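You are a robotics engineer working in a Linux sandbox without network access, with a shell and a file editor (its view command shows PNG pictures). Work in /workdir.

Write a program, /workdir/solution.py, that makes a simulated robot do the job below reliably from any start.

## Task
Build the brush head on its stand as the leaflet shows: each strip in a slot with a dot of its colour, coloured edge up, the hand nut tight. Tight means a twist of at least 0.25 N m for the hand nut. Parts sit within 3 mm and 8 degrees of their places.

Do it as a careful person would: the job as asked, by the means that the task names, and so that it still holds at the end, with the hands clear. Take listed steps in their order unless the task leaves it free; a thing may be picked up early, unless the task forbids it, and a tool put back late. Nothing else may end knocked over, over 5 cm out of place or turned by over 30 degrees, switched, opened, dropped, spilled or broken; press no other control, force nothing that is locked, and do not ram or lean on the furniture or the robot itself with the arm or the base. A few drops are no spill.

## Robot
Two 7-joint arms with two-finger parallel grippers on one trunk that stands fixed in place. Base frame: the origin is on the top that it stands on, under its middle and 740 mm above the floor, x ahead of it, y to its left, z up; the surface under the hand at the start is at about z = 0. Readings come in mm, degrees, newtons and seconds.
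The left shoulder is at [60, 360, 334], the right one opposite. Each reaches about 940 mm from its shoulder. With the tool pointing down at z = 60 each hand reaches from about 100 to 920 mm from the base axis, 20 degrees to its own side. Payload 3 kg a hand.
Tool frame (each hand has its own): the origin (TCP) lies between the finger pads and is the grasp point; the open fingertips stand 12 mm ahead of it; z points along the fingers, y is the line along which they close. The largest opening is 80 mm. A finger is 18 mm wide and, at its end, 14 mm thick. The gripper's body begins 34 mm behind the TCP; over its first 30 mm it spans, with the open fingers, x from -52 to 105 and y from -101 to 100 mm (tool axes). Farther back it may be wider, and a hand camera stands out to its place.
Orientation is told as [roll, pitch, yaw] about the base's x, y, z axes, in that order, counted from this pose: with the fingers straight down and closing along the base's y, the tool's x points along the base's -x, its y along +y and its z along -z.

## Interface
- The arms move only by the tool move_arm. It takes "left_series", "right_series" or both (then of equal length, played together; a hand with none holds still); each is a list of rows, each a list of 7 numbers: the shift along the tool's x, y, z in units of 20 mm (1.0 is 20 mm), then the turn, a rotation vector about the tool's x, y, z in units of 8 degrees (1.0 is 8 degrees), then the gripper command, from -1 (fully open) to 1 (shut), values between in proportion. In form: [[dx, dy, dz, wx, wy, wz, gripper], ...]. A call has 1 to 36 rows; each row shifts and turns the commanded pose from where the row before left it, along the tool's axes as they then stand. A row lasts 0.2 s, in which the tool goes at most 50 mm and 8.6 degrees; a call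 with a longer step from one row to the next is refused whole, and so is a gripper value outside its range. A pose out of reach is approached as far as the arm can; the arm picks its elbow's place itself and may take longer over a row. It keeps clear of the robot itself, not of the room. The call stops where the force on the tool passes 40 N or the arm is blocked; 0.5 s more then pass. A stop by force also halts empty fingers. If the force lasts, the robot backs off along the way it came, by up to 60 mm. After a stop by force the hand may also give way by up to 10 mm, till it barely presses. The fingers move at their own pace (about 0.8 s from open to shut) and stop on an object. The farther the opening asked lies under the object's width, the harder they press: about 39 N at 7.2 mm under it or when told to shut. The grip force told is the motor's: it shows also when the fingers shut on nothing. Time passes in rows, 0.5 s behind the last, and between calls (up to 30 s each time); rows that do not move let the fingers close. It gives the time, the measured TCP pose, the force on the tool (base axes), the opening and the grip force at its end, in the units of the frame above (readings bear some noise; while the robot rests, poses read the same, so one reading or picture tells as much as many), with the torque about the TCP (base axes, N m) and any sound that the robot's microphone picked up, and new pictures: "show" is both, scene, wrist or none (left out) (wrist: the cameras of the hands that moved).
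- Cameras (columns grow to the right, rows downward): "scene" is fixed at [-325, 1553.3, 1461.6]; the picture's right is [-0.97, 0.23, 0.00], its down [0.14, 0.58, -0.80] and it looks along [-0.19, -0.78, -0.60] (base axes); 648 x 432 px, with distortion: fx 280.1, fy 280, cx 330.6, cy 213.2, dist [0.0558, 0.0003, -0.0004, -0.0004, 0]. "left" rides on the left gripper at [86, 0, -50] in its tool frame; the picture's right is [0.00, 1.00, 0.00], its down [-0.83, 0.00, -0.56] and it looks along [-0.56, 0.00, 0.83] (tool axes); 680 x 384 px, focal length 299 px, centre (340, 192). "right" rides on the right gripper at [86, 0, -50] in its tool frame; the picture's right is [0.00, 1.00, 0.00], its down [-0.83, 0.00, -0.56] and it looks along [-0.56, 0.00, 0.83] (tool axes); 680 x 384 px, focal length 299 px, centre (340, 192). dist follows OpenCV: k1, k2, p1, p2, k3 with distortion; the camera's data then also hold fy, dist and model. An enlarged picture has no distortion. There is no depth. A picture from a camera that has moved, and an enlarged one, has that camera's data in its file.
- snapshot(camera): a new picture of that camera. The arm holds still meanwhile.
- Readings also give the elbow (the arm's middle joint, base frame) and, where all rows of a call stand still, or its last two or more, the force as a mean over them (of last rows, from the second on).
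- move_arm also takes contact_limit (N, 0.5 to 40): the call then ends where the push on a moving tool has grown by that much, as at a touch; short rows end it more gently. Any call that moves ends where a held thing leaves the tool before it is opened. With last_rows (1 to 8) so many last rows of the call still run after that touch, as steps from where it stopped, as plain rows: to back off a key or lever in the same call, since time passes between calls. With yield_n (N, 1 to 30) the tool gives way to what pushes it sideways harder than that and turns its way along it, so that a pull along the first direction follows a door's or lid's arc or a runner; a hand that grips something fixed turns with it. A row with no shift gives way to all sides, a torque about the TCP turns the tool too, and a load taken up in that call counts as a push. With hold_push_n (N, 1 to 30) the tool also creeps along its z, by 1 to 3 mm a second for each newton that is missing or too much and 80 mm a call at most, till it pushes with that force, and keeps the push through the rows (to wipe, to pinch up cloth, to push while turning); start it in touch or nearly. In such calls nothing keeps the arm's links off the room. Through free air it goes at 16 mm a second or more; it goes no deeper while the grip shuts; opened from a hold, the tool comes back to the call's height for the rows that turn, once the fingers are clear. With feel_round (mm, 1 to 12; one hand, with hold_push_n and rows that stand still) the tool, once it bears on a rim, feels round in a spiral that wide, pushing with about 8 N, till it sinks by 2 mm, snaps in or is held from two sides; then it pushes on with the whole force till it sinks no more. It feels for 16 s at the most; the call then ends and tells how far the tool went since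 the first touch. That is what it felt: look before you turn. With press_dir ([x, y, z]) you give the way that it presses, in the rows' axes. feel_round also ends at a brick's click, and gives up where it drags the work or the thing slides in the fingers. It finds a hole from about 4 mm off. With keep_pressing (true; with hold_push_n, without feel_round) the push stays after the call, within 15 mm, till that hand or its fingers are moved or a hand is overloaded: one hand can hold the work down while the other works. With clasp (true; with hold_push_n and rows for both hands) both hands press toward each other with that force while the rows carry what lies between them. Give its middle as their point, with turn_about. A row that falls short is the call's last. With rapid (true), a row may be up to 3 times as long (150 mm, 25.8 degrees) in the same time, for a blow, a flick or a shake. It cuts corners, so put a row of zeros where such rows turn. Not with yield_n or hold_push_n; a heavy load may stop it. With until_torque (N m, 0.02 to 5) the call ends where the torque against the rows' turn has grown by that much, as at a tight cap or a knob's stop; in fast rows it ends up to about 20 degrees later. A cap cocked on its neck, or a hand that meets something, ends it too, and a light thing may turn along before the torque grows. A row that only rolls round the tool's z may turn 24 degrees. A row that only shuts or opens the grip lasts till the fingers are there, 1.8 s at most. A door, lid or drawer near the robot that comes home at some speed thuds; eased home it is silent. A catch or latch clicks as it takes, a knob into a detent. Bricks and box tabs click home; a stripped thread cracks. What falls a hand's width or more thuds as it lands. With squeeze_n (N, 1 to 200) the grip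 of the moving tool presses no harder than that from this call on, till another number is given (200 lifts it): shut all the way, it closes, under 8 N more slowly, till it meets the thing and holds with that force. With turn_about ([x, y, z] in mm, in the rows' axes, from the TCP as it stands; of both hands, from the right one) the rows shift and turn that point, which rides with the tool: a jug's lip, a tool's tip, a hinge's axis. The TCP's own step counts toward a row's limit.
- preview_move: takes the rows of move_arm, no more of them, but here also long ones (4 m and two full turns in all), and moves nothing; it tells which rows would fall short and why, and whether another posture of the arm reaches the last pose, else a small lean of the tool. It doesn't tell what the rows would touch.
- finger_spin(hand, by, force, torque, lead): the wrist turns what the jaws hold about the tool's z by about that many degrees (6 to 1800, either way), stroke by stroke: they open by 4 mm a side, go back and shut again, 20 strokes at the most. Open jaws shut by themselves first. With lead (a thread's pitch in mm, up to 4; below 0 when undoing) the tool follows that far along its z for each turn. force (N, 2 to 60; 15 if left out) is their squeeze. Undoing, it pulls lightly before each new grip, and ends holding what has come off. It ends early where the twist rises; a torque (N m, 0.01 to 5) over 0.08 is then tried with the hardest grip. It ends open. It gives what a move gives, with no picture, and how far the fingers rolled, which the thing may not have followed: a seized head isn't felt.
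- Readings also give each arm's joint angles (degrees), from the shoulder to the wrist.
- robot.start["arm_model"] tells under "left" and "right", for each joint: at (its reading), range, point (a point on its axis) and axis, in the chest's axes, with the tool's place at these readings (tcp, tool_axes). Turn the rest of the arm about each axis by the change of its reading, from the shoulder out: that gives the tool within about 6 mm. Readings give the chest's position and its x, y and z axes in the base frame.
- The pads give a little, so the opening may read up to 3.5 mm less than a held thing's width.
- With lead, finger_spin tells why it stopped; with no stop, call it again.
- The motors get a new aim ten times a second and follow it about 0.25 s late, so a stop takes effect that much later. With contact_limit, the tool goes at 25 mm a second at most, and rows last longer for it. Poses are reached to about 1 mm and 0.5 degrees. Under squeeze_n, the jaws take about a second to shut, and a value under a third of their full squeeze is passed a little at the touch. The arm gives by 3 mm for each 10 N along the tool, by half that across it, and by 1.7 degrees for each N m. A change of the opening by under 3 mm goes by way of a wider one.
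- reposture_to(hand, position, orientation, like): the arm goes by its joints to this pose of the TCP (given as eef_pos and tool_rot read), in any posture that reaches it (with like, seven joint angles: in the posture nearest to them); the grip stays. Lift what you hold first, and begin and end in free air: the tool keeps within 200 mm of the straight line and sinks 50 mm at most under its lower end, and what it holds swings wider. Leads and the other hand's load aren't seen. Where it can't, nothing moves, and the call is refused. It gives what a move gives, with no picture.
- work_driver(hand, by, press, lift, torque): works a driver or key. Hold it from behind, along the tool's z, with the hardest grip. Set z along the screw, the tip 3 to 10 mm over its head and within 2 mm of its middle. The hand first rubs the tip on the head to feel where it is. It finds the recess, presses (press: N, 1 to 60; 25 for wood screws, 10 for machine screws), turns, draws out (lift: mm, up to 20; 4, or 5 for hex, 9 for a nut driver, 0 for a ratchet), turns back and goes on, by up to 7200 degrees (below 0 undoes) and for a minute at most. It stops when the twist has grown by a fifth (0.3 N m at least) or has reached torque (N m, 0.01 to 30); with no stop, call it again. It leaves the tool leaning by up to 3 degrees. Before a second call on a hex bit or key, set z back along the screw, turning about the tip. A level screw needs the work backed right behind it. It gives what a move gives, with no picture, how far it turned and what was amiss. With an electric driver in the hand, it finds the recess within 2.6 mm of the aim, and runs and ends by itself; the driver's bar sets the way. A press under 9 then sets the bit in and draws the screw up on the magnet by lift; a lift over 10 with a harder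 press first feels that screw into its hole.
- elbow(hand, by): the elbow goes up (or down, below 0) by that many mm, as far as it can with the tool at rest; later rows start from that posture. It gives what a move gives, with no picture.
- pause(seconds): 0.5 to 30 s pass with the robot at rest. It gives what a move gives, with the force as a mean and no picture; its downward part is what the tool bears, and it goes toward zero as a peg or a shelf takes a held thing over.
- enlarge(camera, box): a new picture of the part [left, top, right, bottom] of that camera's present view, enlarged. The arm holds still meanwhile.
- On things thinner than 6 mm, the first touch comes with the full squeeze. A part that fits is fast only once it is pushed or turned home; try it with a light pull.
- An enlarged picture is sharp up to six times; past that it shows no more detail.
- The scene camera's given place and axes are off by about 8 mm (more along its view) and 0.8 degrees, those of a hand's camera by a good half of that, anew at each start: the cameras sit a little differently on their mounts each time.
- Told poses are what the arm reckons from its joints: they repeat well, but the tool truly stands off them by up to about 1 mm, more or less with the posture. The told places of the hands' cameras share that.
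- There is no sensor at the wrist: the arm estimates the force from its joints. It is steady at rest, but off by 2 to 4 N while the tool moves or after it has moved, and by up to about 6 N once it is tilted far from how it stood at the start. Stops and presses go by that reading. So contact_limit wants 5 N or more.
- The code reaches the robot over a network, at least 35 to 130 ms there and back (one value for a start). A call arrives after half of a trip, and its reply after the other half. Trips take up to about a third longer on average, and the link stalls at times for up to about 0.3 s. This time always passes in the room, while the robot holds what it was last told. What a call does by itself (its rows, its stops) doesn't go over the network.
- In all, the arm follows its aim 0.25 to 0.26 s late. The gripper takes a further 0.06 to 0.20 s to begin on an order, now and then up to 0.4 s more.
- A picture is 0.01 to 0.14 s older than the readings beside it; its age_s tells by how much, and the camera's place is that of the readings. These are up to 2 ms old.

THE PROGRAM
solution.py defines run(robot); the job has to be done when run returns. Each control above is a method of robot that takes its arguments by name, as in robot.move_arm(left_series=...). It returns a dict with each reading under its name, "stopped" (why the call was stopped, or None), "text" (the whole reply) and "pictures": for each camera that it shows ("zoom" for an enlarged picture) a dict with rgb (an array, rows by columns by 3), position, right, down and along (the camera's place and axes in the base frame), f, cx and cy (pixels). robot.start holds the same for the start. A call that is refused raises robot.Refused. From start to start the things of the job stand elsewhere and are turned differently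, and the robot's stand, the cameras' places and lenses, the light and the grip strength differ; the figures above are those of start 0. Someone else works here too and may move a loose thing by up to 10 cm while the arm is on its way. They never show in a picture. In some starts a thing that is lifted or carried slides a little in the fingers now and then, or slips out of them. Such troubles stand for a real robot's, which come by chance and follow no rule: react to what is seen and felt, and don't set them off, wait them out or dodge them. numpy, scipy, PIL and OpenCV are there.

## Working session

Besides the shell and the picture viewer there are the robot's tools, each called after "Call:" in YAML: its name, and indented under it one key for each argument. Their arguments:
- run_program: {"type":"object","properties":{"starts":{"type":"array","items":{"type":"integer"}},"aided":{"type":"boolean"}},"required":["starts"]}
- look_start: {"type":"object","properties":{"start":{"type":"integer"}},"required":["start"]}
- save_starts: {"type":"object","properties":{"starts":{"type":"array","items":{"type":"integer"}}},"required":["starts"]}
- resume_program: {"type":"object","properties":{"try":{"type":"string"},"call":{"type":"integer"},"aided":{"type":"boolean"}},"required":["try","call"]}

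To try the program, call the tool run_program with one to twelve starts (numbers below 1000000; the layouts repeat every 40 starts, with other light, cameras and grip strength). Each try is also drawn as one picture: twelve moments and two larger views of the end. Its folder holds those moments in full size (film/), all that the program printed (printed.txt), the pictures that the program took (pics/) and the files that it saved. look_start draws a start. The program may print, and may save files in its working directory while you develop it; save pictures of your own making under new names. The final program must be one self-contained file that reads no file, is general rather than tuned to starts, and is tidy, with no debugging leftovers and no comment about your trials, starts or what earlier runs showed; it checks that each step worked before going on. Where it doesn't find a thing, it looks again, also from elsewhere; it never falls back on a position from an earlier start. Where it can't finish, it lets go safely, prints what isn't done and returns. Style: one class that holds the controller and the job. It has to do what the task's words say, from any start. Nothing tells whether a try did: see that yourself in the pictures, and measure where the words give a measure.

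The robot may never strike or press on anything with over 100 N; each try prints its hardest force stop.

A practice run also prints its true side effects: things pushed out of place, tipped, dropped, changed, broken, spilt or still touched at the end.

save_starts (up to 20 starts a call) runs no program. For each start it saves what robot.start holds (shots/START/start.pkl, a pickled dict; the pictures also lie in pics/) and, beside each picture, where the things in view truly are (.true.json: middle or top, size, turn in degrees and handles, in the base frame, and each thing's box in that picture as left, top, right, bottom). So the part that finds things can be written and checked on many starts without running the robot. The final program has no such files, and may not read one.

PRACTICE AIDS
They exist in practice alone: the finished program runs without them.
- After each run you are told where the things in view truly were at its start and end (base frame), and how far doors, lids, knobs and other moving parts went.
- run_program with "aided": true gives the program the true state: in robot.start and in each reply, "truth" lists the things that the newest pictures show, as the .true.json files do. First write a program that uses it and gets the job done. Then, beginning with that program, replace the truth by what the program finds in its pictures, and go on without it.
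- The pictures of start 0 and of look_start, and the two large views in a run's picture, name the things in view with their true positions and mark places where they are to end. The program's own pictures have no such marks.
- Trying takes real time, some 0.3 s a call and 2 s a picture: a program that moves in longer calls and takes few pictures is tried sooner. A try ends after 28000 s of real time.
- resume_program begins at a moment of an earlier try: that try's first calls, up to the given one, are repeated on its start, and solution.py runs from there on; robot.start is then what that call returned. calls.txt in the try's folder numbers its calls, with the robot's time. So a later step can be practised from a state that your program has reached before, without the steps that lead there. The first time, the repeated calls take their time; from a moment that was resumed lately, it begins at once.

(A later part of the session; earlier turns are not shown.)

Call:
run_program:
  starts: [4,25]
  aided: true

```text
start 4: the program ran to its end; ended at 985 s after 589 calls; force stops 0; side effects: none; picture: runs/043_start4/film.png
truly, at the start (base frame, mm): slotted hub middle [154.0, 178.0, 25.0], turned -50.0 degrees; end flange middle [311.0, 368.0, 16.0], turned -123.0 degrees; spacer ring middle [202.0, -14.0, 16.0], turned -66.0 degrees; end flange middle [141.0, -157.0, 4.0], turned -19.0 degrees; red brush strip middle [318.0, 255.0, 37.0], turned -90.0 degrees; blue brush strip middle [318.0, -65.0, 37.0], turned -90.0 degrees; red brush strip middle [362.0, 255.0, 37.0], turned -90.0 degrees; blue brush strip middle [362.0, -65.0, 37.0], turned -90.0 degrees; red brush strip middle [406.0, 255.0, 37.0], turned -90.0 degrees; blue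 brush strip middle [406.0, -65.0, 37.0], turned -90.0 degrees; red brush strip middle [450.0, 255.0, 37.0], turned -90.0 degrees; blue brush strip middle [450.0, -65.0, 37.0], turned -90.0 degrees; hand nut middle [266.0, -116.0, 20.0], turned -86.0 degrees; cup hinge middle [470.0, -245.0, 31.0], turned -90.0 degrees; leaflet middle [597.0, 200.0, 133.0], turned -89.0 degrees; cup hinge middle [470.0, -325.0, 31.0], turned -90.0 degrees
truly, at the end (base frame, mm): slotted hub middle [365.0, 95.0, 91.0], turned -86.0 degrees; spacer ring middle [365.0, 95.0, 132.0], turned 161.0 degrees; end flange middle [365.0, 95.0, 120.0], turned -152.0 degrees; end flange middle [365.0, 95.0, 62.0], turned 119.0 degrees; red brush strip middle [318.0, 255.0, 37.0], turned -90.0 degrees; blue brush strip middle [318.0, -65.0, 37.0], turned -90.0 degrees; red brush strip middle [362.0, 255.0, 37.0], turned -90.0 degrees; blue brush strip middle [362.0, -65.0, 37.0], turned -90.0 degrees; red brush strip middle [406.0, 255.0, 37.0], turned -90.0 degrees; blue brush strip middle [406.0, -65.0, 37.0], turned -90.0 degrees; red brush strip middle [450.0, 255.0, 37.0], turned -90.0 degrees; blue brush strip middle [450.0, -65.0, 37.0], turned -90.0 degrees; thick washer middle [365.0, 95.0, 141.0], turned 116.0 degrees; hand nut middle [365.0, 95.0, 151.0], turned 162.0 degrees; dressing stand middle [365.0, 95.0, 85.0], turned -90.0 degrees; brush head kit board middle [340.0, 95.0, 12.0], turned -90.0 degrees
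variant 2 left on tip (array([-157.,  122.,  -91.]), 160, 142) grip 42.8
399:z159 797:z157 1197:z156 1598:z154 1998:z152 
slow 2023w0:5(z152/142) 2048w0:1 2073w0:-15 2087w1:2/-1 2100w4:9/4 2114w7:1/-2 2128w10:5/-3 2141w13:15/8 2155w16:13/8 2169w20:12/2 2182w25:9/-2 2194w30:14/3 2207w35:20/7 2217w41:-1/-5 2225w45:34/21 2236w51:99/87 
  back zero -0.06 2236w50:-11/-7 2235w50:-22/-18 2235w49:-23/-18 2234w49:-20/-20 2233w48:-21/-14 2233w48:-6/-14 2232w47:-17/-15 2232w47:-11/-6 2231w46:-15/-8 2231w46:-5/-4 2230w45:-8/-1 2229w45:-7/-7 2229w44:-4/-3 2228w44:-13/-14 2221w39:-19/-18 2214w33:1/7 2208w29:-14/-7 2201w26:-1/4 
fast 2221w27:9(z151/141) 2236w28:96 
  back zero -0.09 2236w28:-15/-11 2235w28:-15/-9 2235w27:-13/-3 2234w27:-10/-4 2233w26:-6/-1 2233w26:-8/-5 2232w25:-10/-9 2232w25:-17/-8 2231w24:-18/-6 2231w24:-8/-4 2230w23:-5/0 2229w23:0/1 2229w23:-11/-3 2228w22:-5/1 2221w18:-14/-6 2214w14:-8/3 2208w10:-20/-16 2201w6:-10/0 t=985 calls=589 shots=69 cpu=32

start 25: the program ran to its end; ended at 971 s after 654 calls; force stops 0; side effects: none; picture: runs/043_start25/film.png
truly, at the start (base frame, mm): slotted hub middle [445.0, 366.0, 37.0], turned -155.0 degrees; spacer ring middle [462.0, 68.0, 20.0], turned -105.0 degrees; spacer ring middle [246.0, -99.0, 20.0], turned 179.0 degrees; end flange middle [96.0, -4.0, 4.0], turned -171.0 degrees; blue brush strip middle [318.0, -65.0, 37.0], turned -90.0 degrees; red brush strip middle [362.0, 255.0, 37.0], turned -90.0 degrees; blue brush strip middle [362.0, -65.0, 37.0], turned -90.0 degrees; red brush strip middle [406.0, 255.0, 37.0], turned -90.0 degrees; blue brush strip middle [406.0, -65.0, 37.0], turned -90.0 degrees; red brush strip middle [450.0, 255.0, 37.0], turned -90.0 degrees;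 blue brush strip middle [450.0, -65.0, 37.0], turned -90.0 degrees; leaflet middle [605.0, 69.0, 133.0], turned -87.0 degrees; cup hinge middle [470.0, -245.0, 31.0], turned -90.0 degrees; cup hinge middle [470.0, -325.0, 31.0], turned -90.0 degrees; dressing stand middle [365.0, 95.0, 85.0], turned -90.0 degrees; brush head kit board middle [340.0, 95.0, 12.0], turned -90.0 degrees
truly, at the end (base frame, mm): slotted hub middle [365.0, 95.0, 91.0], turned 1.0 degrees; end flange middle [365.0, 95.0, 120.0], turned 48.0 degrees; spacer ring middle [365.0, 95.0, 132.0], turned 101.0 degrees; end flange middle [365.0, 95.0, 62.0], turned -34.0 degrees; red brush strip middle [318.0, 255.0, 37.0], turned -90.0 degrees; blue brush strip middle [318.0, -65.0, 37.0], turned -90.0 degrees; red brush strip middle [362.0, 255.0, 37.0], turned -90.0 degrees; blue brush strip middle [362.0, -65.0, 37.0], turned -90.0 degrees; red brush strip middle [406.0, 255.0, 37.0], turned -90.0 degrees; blue brush strip middle [406.0, -65.0, 37.0], turned -90.0 degrees; red brush strip middle [450.0, 255.0, 37.0], turned -90.0 degrees; blue brush strip middle [450.0, -65.0, 37.0], turned -90.0 degrees; thick washer middle [365.0, 94.0, 142.0], turned 6.0 degrees; hand nut middle [365.0, 95.0, 152.0], turned 50.0 degrees; dressing stand middle [365.0, 95.0, 85.0], turned -89.0 degrees; brush head kit board middle [340.0, 95.0, 12.0], turned -90.0 degrees
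variant 2 right on tip (array([-23.,   5.,   0.]), 160, 142) grip 43.4
402:z159 803:z157 1204:z155 1604:z154 2004:z152 
slow 2030w0:0(z152/142) 2055w0:-15 2079w0:6 2094w0:27/18 2107w1:43/23 2120w1:57/25 2124w1:36/32 
  back zero 0.05 2124w1:-16/-13 2123w1:-20/-15 2122w1:-49/-26 2122w1:-32/-29 2121w1:-32/-21 2121w1:-24/-9 2120w1:-48/-32 2120w1:-32/-32 2119w1:-51/-39 2118w1:-26/-5 2118w1:-40/-23 2117w1:-16/-11 2116w1:-43/-17 2116w1:-5/-9 2109w0:-37/-18 2102w0:-28/-24 2095w0:-14/-9 2088w0:-19/-15 
fast 2108w0:10 2122w0:28 2123w0:29 
  back zero -0.05 2122w0:-28/-3 2122w0:-31/-25 2121w0:-26/-32 2120w0:-55/-33 2120w0:-24/-27 2119w0:-50/-27 2119w0:-30/0 2118w0:-42/-20 2118w0:-23/2 2117w0:-36/-24 2116w-1:-34/-12 2115w-1:-38/-26 2115w-1:-33/-21 2114w-1:-69/-38 2108w-1:-25/-10 2100w-1:-32/-15 2094w-1:-24/-11 2087w-1:-9/0 t=971 calls=654 shots=85 cpu=44
```

```bash
cd /workdir; ls; cat dev/build.sh; wc -l src/*; cat src/10_head.py
```

```text
dev
pics
runs
shots
solution.py
src
start0
tab.py
tab2.py
#!/bin/bash
# usage: dev/build.sh [dev [extra.py]]
cd /workdir
python3 - "$@" <<'PY'
import glob,sys
src='\n\n'.join(open(f).read().rstrip('\n') for f in sorted(glob.glob('src/*.py')))+'\n'
if len(sys.argv)>1:
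    src+='\n\n'+open('dev/hook.py').read()
    for f in sys.argv[2:]: src+='\n\n'+open(f).read()
open('solution.py','w').write(src)
compile(src,'solution.py','exec')
PY
   122 src/10_head.py
   449 src/20_motion.py
    92 src/30_camera.py
   207 src/40_fit.py
   440 src/50_find.py
   460 src/60_grasp.py
   304 src/70_job.py
  2074 total
"""Builds the sanding brush head on its stand with two arms and their hand cameras.

Lengths are in mm and angles in degrees; poses are 4 x 4 matrices in the base frame.
"""
from itertools import product
from types import SimpleNamespace as Record

import cv2
import numpy as np
from scipy.spatial.transform import Rotation

HANDS = ("left", "right")
X, Y, Z = np.eye(3)
DOWN = np.diag([-1.0, 1.0, -1.0, 1.0])
PARKED = np.array([0.0, -30, 0, 80, 0, 80, 0])
CARRY_HEIGHT = 215.0
WOBBLE = (0.3, 0.3, 0.3, 0.04, 0.04, 0.04)

# The kit, from the leaflet and the parts' sizes. Radius and height of the round parts:
ROUND = {"ring": (16.0, 16.0), "flange": (28.0, 8.0), "hub": (29.0, 50.0), "washer": (15.0, 4.0), "nut": (20.0, 16.0)}
BORE = {"ring": 9.15, "flange": 9.1, "washer": 5.35, "nut": 5.4}
CHAMFER = {"ring": 0.14, "flange": 0.12, "washer": 0.115, "nut": 0.1}
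DOT_RADIUS = 13.17
STRIP = np.array([58.0, 9.4, 49.5])
AROUND_HOLDER = np.array([*product([-31.5], (-7, 7), (-22, -8, 8, 22)), *product((-27, -12), (-7, 7), (-27.2, 27.2))])
COLOURS = ("red", "blue")
STEPS = ("ring", "flange", "hub") + ("red",) * 4 + ("blue",) * 4 + ("flange", "ring", "washer", "nut")
NAMES = {"ring": "spacer ring", "flange": "end flange", "hub": "hub", "red": "red strip", "blue": "blue strip",
         "washer": "washer", "nut": "hand nut"}
THREAD_PITCH = 1.5
# The twists in N m up to which the nut is spun and then turned; they leave room for the error of the wrist's reading.
FIRM, HARD = 0.5, 0.58
WEAK_GRIP = 28.0
# Heights over the underside of the stand:
PLATE, COLLAR, HUB_MIDDLE, SHOULDER, TIP = 18.0, 30.0, 79.2, 126.0, 146.0
BOARD_TOP, POST_TOP = 12.0, 20.0
GRID = 2.0
SLOT_RADIUS, LEAD_IN = 46.8, 0.7
MOST_LEAN = 53

# How many mm of its height the pads should cover on each part, best first.
OVERLAPS = {"ring": (14, 11, 8), "flange": (6.4, 5.2, 9, 13), "hub": (24, 18, 12), "washer": (7.5, 6, 2.6), "nut": (12, 9.5, 7),
            "red": (19, 14.5, 10.5, 7.8), "blue": (19, 14.5, 10.5, 7.8)}
# How far a part may lean in the fingers and still be mounted without a new grip.
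MOST_PITCH = {"ring": 24, "flange": 16, "hub": 16, "washer": 24, "nut": 4, "red": 40, "blue": 40}
# Offsets along the seat's x and y for further tries when a part doesn't go on.
NUDGES = ((0, 0), (0.8, 0), (-0.8, 0), (0, 0.9), (0, -0.9), (1.6, 0), (-1.6, 0), (0.8, 0.9), (0.8, -0.9))


def shift(x=0.0, y=0.0, z=0.0):
    pose = np.eye(4)
    pose[:3, 3] = x, y, z
    return pose


def turn(axis, angle):
    pose = np.eye(4)
    pose[:3, :3] = Rotation.from_rotvec(np.multiply(axis, angle), degrees=True).as_matrix()
    return pose


def apply(pose, points):
    return points @ np.swapaxes(pose[..., :3, :3], -1, -2) + pose[..., None, :3, 3]


def unit(vectors):
    return vectors / np.maximum(np.linalg.norm(vectors, axis=-1, keepdims=True), 1e-9)


def tilt_of(pose):
    return np.degrees(np.arccos(np.clip(pose[..., 2, 2], -1, 1)))


def yaw_of(pose):
    return np.degrees(np.arctan2(pose[..., 1, 0], pose[..., 0, 0]))


def ramp(values, start, end):
    return np.clip((values - start) / (end - start), 0, 1)


def wrap(angle, period=360.0):
    return (angle + period / 2) % period - period / 2


def estimate(pose, sigma, kind=None):
    """An uncertain pose, with the spread of its shifts and turns along its own axes."""
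    return Record(kind=kind, pose=pose, prior=pose, sigma=np.array(sigma, float), share=0.0, seen=0, flat=False)


inv = np.linalg.inv


class BrushHeadJob:
    """The controller of both arms and the job that they do."""

    def __init__(self, robot):
        self.robot = robot
        self.now = robot.start
        self.arm = {hand: self.read_arm_model(hand) for hand in HANDS}
        self.aim = {hand: self.tcp(hand) for hand in HANDS}
        self.berth = dict(self.aim)
        self.trail = {hand: [] for hand in HANDS}
        self.jaw = {hand: 80.0 for hand in HANDS}
        self.lens = {hand: estimate(np.eye(4), (5, 5, 5, 0.8, 0.8, 0.8)) for hand in HANDS}
        self.mount = {hand: inv(self.tcp(hand)) @ self.told_camera(self.now["pictures"][hand]) for hand in HANDS}
        self.frame = np.shape(self.now["pictures"]["left"]["rgb"])[:2]
        self.focal = self.now["pictures"]["left"]["f"]
        self.wood = {}
        self.parked = set()
        self.builders = HANDS
        self.held = None
        self.board = None
        self.leaflet = None
        self.stand = None
        self.loose = []
        self.built = []
        self.setbacks = []
        self.last_seen = None
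        self.nut_twist = 0.0
        self.outlines = {}
```

```bash
cd /workdir; cat src/20_motion.py
```

```text
    # ------------------------------------------------------------------ kinematics

    def read_arm_model(self, hand):
        model, chest = self.now["arm_model"][hand], np.array(self.now["chest position"])
        axes = unit(np.array(model["axis"]))
        tool = shift(*(np.array(model["tcp"]) + chest))
        tool[:3, :3] = Rotation.from_matrix(np.array(model["tool_axes"]).T).as_matrix()
        low, high = np.array(model["range"]).T
        points = np.array(model["point"]) + chest
        return Record(at=np.array(model["at"]), low=low, high=high, points=points, shoulder=points[0], axes=axes,
                      cross=np.array([np.cross(np.eye(3), axis) for axis in axes]), tool=tool)

    def forward(self, hand, joints):
        """Tool poses, and a point and the direction of each joint's axis, for rows of joint angles."""
        arm = self.arm[hand]
        angles = np.radians(joints - arm.at)[..., None, None]
        turns = np.eye(3) + np.sin(angles) * arm.cross + (1 - np.cos(angles)) * (arm.cross @ arm.cross)
        link = np.tile(np.eye(4), (len(joints), 1, 1))
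        points, axes = [], []
        for i in range(7):
            points.append(link[:, :3, :3] @ arm.points[i] + link[:, :3, 3])
            axes.append(link[:, :3, :3] @ arm.axes[i])
            link[:, :3, :3] = link[:, :3, :3] @ turns[:, i]
            link[:, :3, 3] = points[-1] - link[:, :3, :3] @ arm.points[i]
        return link @ arm.tool, np.stack(points, 1), np.stack(axes, 1)

    def inverse(self, hand, poses, joints, rounds=16):
        """Damped least squares from the given postures; gives the postures and which of them reach their pose."""
        low, high = self.arm[hand].low + 2.5, self.arm[hand].high - [2.5, 2.5, 2.5, 0.8, 2.5, 2.5, 2.5]
        for _ in range(rounds):
            tool, points, axes = self.forward(hand, joints)
            twist = Rotation.from_matrix(poses[:, :3, :3] @ tool[:, :3, :3].transpose(0, 2, 1)).as_rotvec()
            error = np.hstack([(poses[:, :3, 3] - tool[:, :3, 3]) / 300, twist])
            reached = np.linalg.norm(error, axis=1) < 0.002
            if reached.all():
                break
            jacobian = np.concatenate([np.cross(axes, tool[:, None, :3, 3] - points) / 300, axes], 2)
            weighted = jacobian * np.clip(np.minimum(joints - low, high - joints) / 4, 0.03, 1)[..., None]
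            gain = np.linalg.solve(jacobian.transpose(0, 2, 1) @ weighted + 1e-4 * np.eye(6), error[..., None])
            step = np.degrees((weighted @ gain)[..., 0])
            joints = np.clip(joints + step * np.minimum(1, 25 / (np.abs(step).max(1, keepdims=True) + 1e-9)), low, high)
        return joints, reached

    def first_postures(self, hand, poses, swivel):
        """Guesses with the arm pointing at each pose, the elbow swung aside by swivel and the wrist rolled to fit."""
        arm = self.arm[hand]
        wrist = poses[:, :3, 3] - 200 * poses[:, :3, 2] - arm.shoulder
        bearing = np.degrees(np.arctan2(wrist[:, 1], wrist[:, 0])) * np.sign(arm.axes[0, 2])
        far = np.clip((np.hypot(wrist[:, 0], wrist[:, 1]) - 300) / 450, 0, 1)
        joints = np.outer(1 - far, [0, -20, 0, 160, 0, 45, 0]) + np.outer(far, [0, 45, 0, 70, 0, 65, 0])
        joints[:, 0] = bearing + swivel * np.where(joints[:, 1] > 0, 0.7, 0.9)
        joints[:, 2] = -swivel
        tool, _, axes = self.forward(hand, joints)
        across = np.cross(tool[:, :3, 1], poses[:, :3, 1])
        roll = np.degrees(np.arctan2((across * axes[:, 6]).sum(1), (tool[:, :3, 1] * poses[:, :3, 1]).sum(1)))
        middle = (arm.low[6] + arm.high[6]) / 2
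        joints[:, 6] = middle + wrap(roll - middle)
        return np.clip(joints, arm.low + 5, arm.high - 5)

    # ------------------------------------------------------------------ solids and clearance

    @staticmethod
    def solid(pose, half_x, half_y, half_z, radius=0.0):
        """A box about the pose whose upright edges are rounded outward by radius: a cylinder if it has no width."""
        return Record(pose=pose, back=inv(pose), half=np.array([half_x, half_y, half_z]), radius=radius)

    @staticmethod
    def gap(points, solids):
        """Signed distance from each point to the nearest solid."""
        nearest = np.full(points.shape[:-1], 1e3, np.float32)
        for solid in solids:
            local = points @ solid.back[:3, :3].T.astype(np.float32) + solid.back[:3, 3].astype(np.float32)
            x, y, z = np.moveaxis(np.abs(local) - solid.half.astype(np.float32), -1, 0)
            side = np.hypot(np.maximum(x, 0), np.maximum(y, 0)) + np.minimum(np.maximum(x, y), 0) - solid.radius
            nearest = np.minimum(nearest, np.hypot(np.maximum(side, 0), np.maximum(z, 0))
                                 + np.minimum(np.maximum(side, z), 0))
        return nearest

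    def part_solids(self, kind, pose):
        if kind in COLOURS:
            return [self.solid(pose, *STRIP / 2)]
        if kind == "stand":
            return [self.solid(pose @ shift(z=COLLAR / 2), 0, 0, COLLAR / 2, 22),
                    self.solid(pose @ shift(z=SHOULDER / 2), 6, 6, SHOULDER / 2),
                    self.solid(pose @ shift(z=TIP / 2), 0, 0, TIP / 2, 5)]
        return [self.solid(pose, 0, 0, ROUND[kind][1] / 2, ROUND[kind][0])]

    def rack_pose(self, colour, index):
        """Where a strip stands in its rack on the kit board."""
        return self.board @ shift(44 * index - 22, 160 if colour == "red" else -160, BOARD_TOP + STRIP[2] / 2) @ turn(Z, -90)

    def ground(self):
        """The bench, the kit board and the stand's plate."""
        bench = self.solid(shift(300, 0, -50), 1000, 2000, 50)
        return [bench] if self.board is None else [bench, self.solid(self.board, 130, 290, BOARD_TOP), self.plate()]

    def on_bench(self, point):
        """Whether a place lies safely on this job's part of the bench."""
        ahead, aside, _ = (inv(self.board) @ shift(*point))[:3, 3]
        return point[0] > 60 and ahead < 250 and abs(aside) < 295

    def plate(self):
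        return self.solid(self.stand.pose @ shift(z=PLATE / 2), 65, 65, PLATE / 2)

    def racks(self):
        return [self.solid(self.rack_pose(colour, i) @ shift(z=-STRIP[2] / 2), 32, 11.3, 12) for colour in COLOURS for i in range(4)]

    def post(self):
        return self.solid(self.board @ shift(-90, 45), 0, 0, POST_TOP, 9)

    def leaflet_solid(self):
        """The leaning leaflet; as long as it isn't found, a wall where it could stand."""
        if self.leaflet is None:
            return self.solid(self.board @ shift(155) @ turn(Y, 27) @ shift(150, 0, 148), 150, 300, 152)
        return self.solid(self.leaflet @ turn(Y, 27) @ shift(150, 0, 148), 150, 222, 152)

    def fixtures(self):
        """The racks, the washer's post, the leaflet, the wall and the things of the neighbouring job."""
        if self.board is None:
            return [self.solid(shift(700), 250, 2000, 270), self.solid(shift(300), 200, 2000, 160),
                    self.solid(shift(1185), 500, 2000, 2000)]
        return self.racks() + [
            self.solid(self.board @ shift(895), 500, 2000, 2000),
            self.leaflet_solid(), self.solid(self.board @ shift(-90, 45, BOARD_TOP), 20, 20, 2), self.post(),
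            self.solid(self.board @ shift(-25, -620), 102, 297, 19),
            self.solid(self.board @ shift(130, -615), 16, 302, 63),
            self.solid(self.board @ shift(300, -900), 150, 300, 280)]

    def things(self, without=()):
        """The solids of the spindle and of all known parts."""
        parts = [part for part in [self.stand] + self.loose + self.built
                 if part is not None and part is not self.held and not any(part is other for other in without)]
        return [solid for part in parts for solid in self.part_solids(part.kind, part.pose)]

    def column(self, hand):
        """The room that has to be left round the foot and the column of an arm."""
        foot = shift(*self.arm[hand].shoulder[:2])
        return [self.solid(foot @ shift(-25), 25, 0, 104, 101.5), self.solid(foot @ shift(-25), 25, 0, 152, 95),
                self.solid(foot, 0, 0, 400, 66)]

    def trunk(self):
        return [self.solid(shift(-60), 0, 0, 1100, 64), self.solid(shift(-60), 0, 0, 40, 85)]

    def body(self):
        """The robot's fixed parts."""
        return self.trunk() + self.column("left") + self.column("right")

    @staticmethod
    def box_points(low, high, spacing):
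        """Points on the faces of a box."""
        axes = [np.linspace(a, b, int(np.ceil((b - a) / spacing)) + 1) for a, b in zip(low, high)]
        grid = np.stack(np.meshgrid(*axes), -1).reshape(-1, 3)
        return grid[(np.isclose(grid, low) | np.isclose(grid, high)).any(1)]

    def finger_points(self, opening):
        finger = np.vstack([self.box_points((-9, 0, -6), (9, 14, 12), 5),
                            self.box_points((-10, 9, -16), (10, 20, -14), 7),
                            self.box_points((-11, 14, -34), (11, 26, -22), 8)]) + Y * opening / 2
        return np.vstack([finger, finger * [1, -1, 1]])

    def palm_points(self):
        return np.vstack([self.box_points((-21, -100, -34), (21, 100, -34), 9),
                          self.box_points((-28, -103, -100), (28, 103, -48), 20),
                          self.box_points((-54, -18, -86), (-31, 18, -48), 10),
                          self.box_points((68, -16, -86), (107, 16, -49), 12),
                          self.box_points((30, -6, -100), (68, 6, -72), 14)])

    def surface_points(self, solid, margin=0.0):
        """Points on the surface of a box or a cylinder, or so far outside it."""
        half = solid.half + [solid.radius, solid.radius, 0] + margin
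        points = self.box_points(-half, half, 8)
        if solid.radius:
            points[:, :2] /= np.maximum(1, np.hypot(points[:, 0], points[:, 1]) / half[0])[:, None]
        return apply(solid.pose, points)

    def part_points(self, kind, pose):
        return self.surface_points(self.part_solids(kind, pose)[0])

    def link_gap(self, hand, joints):
        """How far the links of the arm stay from the room, the trunk, its own column and the other arm."""
        tool, points, _ = self.forward(hand, joints)
        elbow, wrist = points[:, 3:4], points[:, 4:5]
        housing = apply(tool, np.outer([-150, -225], Z))
        links = np.hstack([elbow + (wrist - elbow) * np.linspace(0, 1, 7)[:, None], housing, (wrist + housing[:, 1:]) / 2])
        others = self.fixtures() + self.things() + self.trunk() + self.column(self.other(hand))
        shoulder = self.arm[self.other(hand)].shoulder
        palm = np.abs(apply(tool, np.outer(np.linspace(-70, 70, 5), Y) - 70 * Z) - shoulder)
        return np.min([self.gap(links, others).min(1) - 58,
                       self.gap(links[:, 2:], self.column(hand)).min(1) - 52,
                       np.linalg.norm(np.hstack([links[:, :7], points[:, 6:]]) - shoulder, axis=2).min(1) - 198,
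                       np.linalg.norm(np.maximum(palm - 62 * Y, 0), axis=2).min(1) - 130], 0)

    def hand_cost(self, poses, opening, target=None, leeway=0.0):
        """The cost of tool poses by how close the hand comes to things; infinite where it could touch."""
        shape = poses.shape[:-2]
        poses = poses.reshape(-1, 4, 4).astype(np.float32)
        fingers = apply(poses, self.finger_points(opening).astype(np.float32))
        palm = apply(poses, self.palm_points().astype(np.float32))
        centres = poses[:, :3, 3]

        def least(points, solids, reach):
            return self.gap(points, [s for s in solids if self.gap(centres, [s]).min() < reach]).min(1)

        margins = [(least(fingers, self.ground(), 80), 1.2, 1.5),
                   (least(fingers, self.fixtures() + self.things([target]), 90) + leeway, 1.5, 6.0),
                   (least(palm, self.fixtures() + self.things() + self.ground(), 170) + leeway, 2.0, 8.0),
                   (least(np.hstack([palm, fingers[:, ::3]]), self.body(), 170) + leeway, 0.0, 15.0)]
        cost = sum(np.where(gap < need, np.inf, 12 * np.clip((wish - gap) / wish, 0, 1) ** 2) for gap, need, wish in margins)
        return cost.reshape(shape)

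    def setback_cost(self, hand, paths):
        """The cost of paths that pass near poses where this hand has failed; infinite where it has failed twice."""
        around, near, same = np.zeros((3, len(paths)))
        for pose in (pose for who, pose in self.setbacks if who == hand):
            offsets = inv(pose) @ paths
            apart, likeness = np.linalg.norm(offsets[..., :3, 3], axis=-1), np.trace(offsets, axis1=-2, axis2=-1)
            around += apart[:, 0] < 60
            near += ((apart < 20) & (likeness > 3.88)).any(1)
            same += ((apart < 5) & (likeness > 3.98)).any(1)
        return np.where(same < 2, 8 * around + 20 * near, np.inf)

    def arm_cost(self, hand, paths):
        """The cost of the best posture that follows each path, and that posture at the path's first pose."""
        arm = self.arm[hand]
        best, first = np.full(len(paths), np.inf), np.zeros((len(paths), 7))
        for swivel in (0, 30, -30, 60, -60):
            rows = np.flatnonzero(best > 8 + 0.3 * max(abs(swivel) - 30, 0))
            if not len(rows):
                break
            joints = self.first_postures(hand, paths[rows, -1], swivel)
            cost = np.zeros(len(rows))
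            for k in reversed(range(paths.shape[1])):
                joints, reached = self.inverse(hand, paths[rows, k], joints)
                slack = np.minimum(joints - arm.low, arm.high - joints)
                slack[:, 3] = np.minimum(slack[:, 3], joints[:, 3] - 32)
                room = self.link_gap(hand, joints)
                here = (12 * (np.clip(1 - slack / 16, 0, None) ** 2).sum(1) + 10 * np.clip(1 - room / 25, 0, 1)
                        + 0.05 * np.abs(joints[:, 4]))
                cost = np.maximum(cost, np.where(reached & (room > 0), here, np.inf))
            cost += 0.1 * abs(swivel)
            better = cost < best[rows]
            best[rows[better]], first[rows[better]] = cost[better], joints[better]
        return best + self.setback_cost(hand, paths), first

    def plan(self, hand, paths, costs, opening, target=None, enough=4):
        """The cheapest ways to follow one of the paths (rows of tool poses), best first."""
        paths, costs, ways = np.asarray(paths), np.asarray(costs, float), []
        order = np.argsort(costs, kind="stable")
        for begin in range(0, len(order), 150):
            rows = order[begin:begin + 150]
            if len(ways) >= enough and ways[enough // 2].cost <= costs[rows[0]] + 2:
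                break
            near = self.hand_cost(paths[rows, -1], opening, target)
            rows, near = rows[np.isfinite(near)], near[np.isfinite(near)]
            if len(rows):
                arm, joints = self.arm_cost(hand, paths[rows])
                ways += [Record(hand=hand, index=row, path=paths[row], joints=joints[i], cost=costs[row] + near[i] + arm[i],
                                checked=False) for i, row in enumerate(rows) if np.isfinite(arm[i])]
            ways.sort(key=lambda way: way.cost)
            ways = self.with_free_course(ways, opening, target, enough)
        return ways[:enough]

    def with_free_course(self, ways, opening, target, enough):
        """Drops the leading ways on which the hand would touch something before their last pose."""
        kept = []
        for i, way in enumerate(ways):
            if len(kept) == enough:
                return kept + ways[i:]
            if not way.checked:
                course = [pose for a, b in zip(way.path, way.path[1:]) for pose in self.between(a, b, 14)[:-1]]
                way.checked = not course or np.isfinite(self.hand_cost(np.array(course), opening, target)).all()
            if way.checked:
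                kept.append(way)
        return kept

    @staticmethod
    def between(start, end, step):
        """Poses along the straight way from start to end, without the start."""
        twist = Rotation.from_matrix(start[:3, :3].T @ end[:3, :3]).as_rotvec(degrees=True)
        move = end[:3, 3] - start[:3, 3]
        count = int(np.ceil(max(np.linalg.norm(move) / step, np.linalg.norm(twist) / 8, 0.5)))
        return [shift(*move * k / count) @ start @ turn(twist, k / count) for k in range(1, count + 1)]

    # ------------------------------------------------------------------ motion

    @staticmethod
    def other(hand):
        return HANDS[1 - HANDS.index(hand)]

    def tcp(self, hand):
        pose = shift(*self.now[hand + "_eef_pos"])
        pose[:3, :3] = Rotation.from_euler("xyz", self.now[hand + "_tool_rot"], degrees=True).as_matrix()
        return pose @ DOWN

    def joints(self, hand):
        return np.array(self.now[hand + "_joint angles"], float)

    def rows(self, hand, poses):
        """The rows of move_arm that lead from the commanded pose through the poses."""
        rows, last = [], self.aim[hand]
        for pose in poses:
            step = inv(last) @ pose
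            twist = Rotation.from_matrix(step[:3, :3]).as_rotvec(degrees=True)
            rows.append([float(value) for value in (*step[:3, 3] / 20, *twist / 8, 1 - self.jaw[hand] / 40)])
            last = pose
        return rows

    def move(self, hand, target, step=35.0, **options):
        """Moves the tool straight to the target; tells whether it got there without a stop."""
        self.parked.discard(hand)
        poses = self.between(self.aim[hand], target, step)
        for begin in range(0, len(poses), 36):
            batch, start = poses[begin:begin + 36], self.aim[hand]
            self.now = self.robot.move_arm(**{hand + "_series": self.rows(hand, batch)}, **options)
            here, stop = self.tcp(hand), self.now["stopped"]
            if stop and "on the row's line" in stop:
                way = batch[-1][:3, 3] - start[:3, 3]
                share = np.clip((here[:3, 3] - start[:3, 3]) @ way / max(way @ way, 1e-9), 0, 1)
                self.aim[hand] = shift(*start[:3, 3] + share * way - batch[-1][:3, 3]) @ batch[int(share * (len(batch) - 1))]
                self.aim[hand][:3, 3] = start[:3, 3] + share * way
                return False
            if stop or np.linalg.norm(here[:3, 3] - batch[-1][:3, 3]) > 6:
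                self.aim[hand] = here
                return False
            self.aim[hand] = batch[-1]
        return True

    def home_in(self, hand, target, step, **options):
        """Like move, but makes up for how far the tool stands off its commanded place."""
        self.aim[hand] = shift(*self.tcp(hand)[:3, 3] - self.aim[hand][:3, 3]) @ self.aim[hand]
        return self.move(hand, target, step, **options)

    def set_jaws(self, hand, opening):
        self.jaw[hand] = float(np.clip(opening, 0, 80))
        self.now = self.robot.move_arm(**{hand + "_series": self.rows(hand, [self.aim[hand]])})

    def spin(self, hand, sense, torque):
        """Spins the nut down (1) or up (-1) its thread till something stops it."""
        for _ in range(6):
            self.now = self.robot.finger_spin(hand=hand, by=1200 * sense, force=15, torque=torque, lead=THREAD_PITCH * sense)
            self.aim[hand], self.jaw[hand] = self.tcp(hand), self.now[hand + "_opening"]
            if self.now["stopped"]:
                break

    def roll(self, hand, angle):
        """Rolls the tool briskly round its own z."""
        poses = [self.aim[hand] @ turn(Z, angle * k / 4) for k in range(1, 5)]
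        self.now = self.robot.move_arm(**{hand + "_series": self.rows(hand, poses)})
        self.aim[hand] = self.tcp(hand) if self.now["stopped"] else poses[-1]

    def twist(self, hand):
        """The twist about the upright that the resting hand bears, as a mean of some readings."""
        return np.mean([self.robot.pause(seconds=0.5)[hand + "_ft_torque"][2] for _ in range(4)])

    def in_reach(self, hand, poses):
        """Asks the robot whether the arm can follow the poses from where it stands."""
        return "fall short" not in self.robot.preview_move(**{hand + "_series": self.rows(hand, poses)})["text"]

    def reposture(self, hand, joints, pose=None):
        pose = self.forward(hand, joints[None])[0][0] if pose is None else pose
        angles = Rotation.from_matrix((pose @ DOWN)[:3, :3]).as_euler("xyz", degrees=True)
        try:
            self.now = self.robot.reposture_to(hand=hand, position=pose[:3, 3].tolist(), orientation=angles.tolist(),
                                               like=joints.tolist())
        except self.robot.Refused:
            return False
        self.parked.discard(hand)
        arrived = not self.now["stopped"] and np.linalg.norm(self.tcp(hand)[:3, 3] - pose[:3, 3]) < 4
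        self.aim[hand] = self.berth[hand] = pose if arrived else self.tcp(hand)
        return arrived

    def sweep_is_free(self, hand, *stations):
        """Whether the arm and its load stay clear of the room while the joints go evenly from one posture to the next."""
        postures = np.vstack([np.linspace(start, end, 20) for start, end in zip(stations, stations[1:])])
        poses, links = self.forward(hand, postures)[0], self.link_gap(hand, postures)
        points = [self.finger_points(self.jaw[hand])[::4], self.palm_points()[::2]]
        if self.held is not None and self.held.hand == hand:
            points.append(self.part_points(self.held.kind, self.held.in_hand))
        gaps = self.gap(apply(poses, np.vstack(points)), self.ground() + self.fixtures() + self.things()).min(1)
        return gaps.min() > min(20.0, gaps[0] - 3, gaps[-1] - 3) and links.min() > min(0.0, links[0], links[-1]) - 3

    def sweep(self, hand, joints, pose):
        """Goes by the joints to a posture, over a raised posture if the direct way is barred."""
        if self.sweep_is_free(hand, self.joints(hand), joints) and self.reposture(hand, joints, pose):
            return True
        start = self.joints(hand)
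        for back, share in product((0, 15, 30), (0.25, 0.5, 0.8)):
            over = (start + joints) / 2
            over[1:6] += share * (PARKED - over)[1:6]
            over[1] -= back
            if self.sweep_is_free(hand, start, over, joints):
                return self.reposture(hand, over) and self.reposture(hand, joints, pose)
        return False

    def swing(self, hand, joints, pose=None):
        """Sweeps to a posture.

        An arm that cannot leave its place first goes back to where it came in, up and off the wall, or to its last posture.
        """
        start, berth = self.joints(hand), self.berth[hand]
        if self.sweep(hand, joints, pose):
            return True
        if np.abs(self.joints(hand) - start).max() > 1 or hand in self.parked:
            return False
        for refuge in (berth, self.drawn_back(berth, berth[2, 3] + 70)):
            course = np.array(self.between(self.aim[hand], refuge, 20)[1:])
            if (len(course) and np.isfinite(self.hand_cost(course, 80)).all() and self.in_reach(hand, [refuge])
                    and self.move(hand, refuge) and self.sweep(hand, joints, pose)):
                return True
        return (self.held is None and bool(self.trail[hand]) and self.sweep(hand, self.trail[hand].pop(), None)
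                and self.sweep(hand, joints, pose))

    @staticmethod
    def drawn_back(pose, height):
        """The pose moved well off the wall, and up to the height."""
        return shift(min(470 - pose[0, 3], 0), 0, max(height - pose[2, 3], 0)) @ pose

    def rise(self, hand, height=CARRY_HEIGHT):
        """Lifts the tool to the height, backing out along its fingers if it cannot go straight up."""
        here = self.aim[hand]
        lift = height - here[2, 3]
        if lift < 3:
            return
        ways = [shift(z=lift) @ here, here @ shift(z=lift / min(here[2, 2], -0.5))]
        self.move(hand, next((way for way in ways if self.in_reach(hand, [way])), ways[0]))

    def park(self, hand):
        if hand not in self.parked:
            self.rise(hand)
            if not any(self.swing(hand, PARKED) for _ in range(5)):
                raise RuntimeError(f"the {hand} arm cannot get out of the way")
            self.parked.add(hand)
            self.trail[hand] = []

    def enter(self, way):
        """Brings the arm to the first pose of a planned way; tells whether it can follow the rest."""
        self.park(self.other(way.hand))
        self.rise(way.hand, min(CARRY_HEIGHT, way.path[0][2, 3]))
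        before = self.joints(way.hand)
        if not self.swing(way.hand, way.joints, way.path[0]):
            if "left the tool" not in (self.now["stopped"] or ""):
                self.setbacks.append((way.hand, way.path[0]))
            return False
        self.trail[way.hand].append(before)
        if len(way.path) > 1 and not self.in_reach(way.hand, way.path[1:]):
            self.setbacks += [(way.hand, way.path[-1])] * 2
            return False
        return True
```

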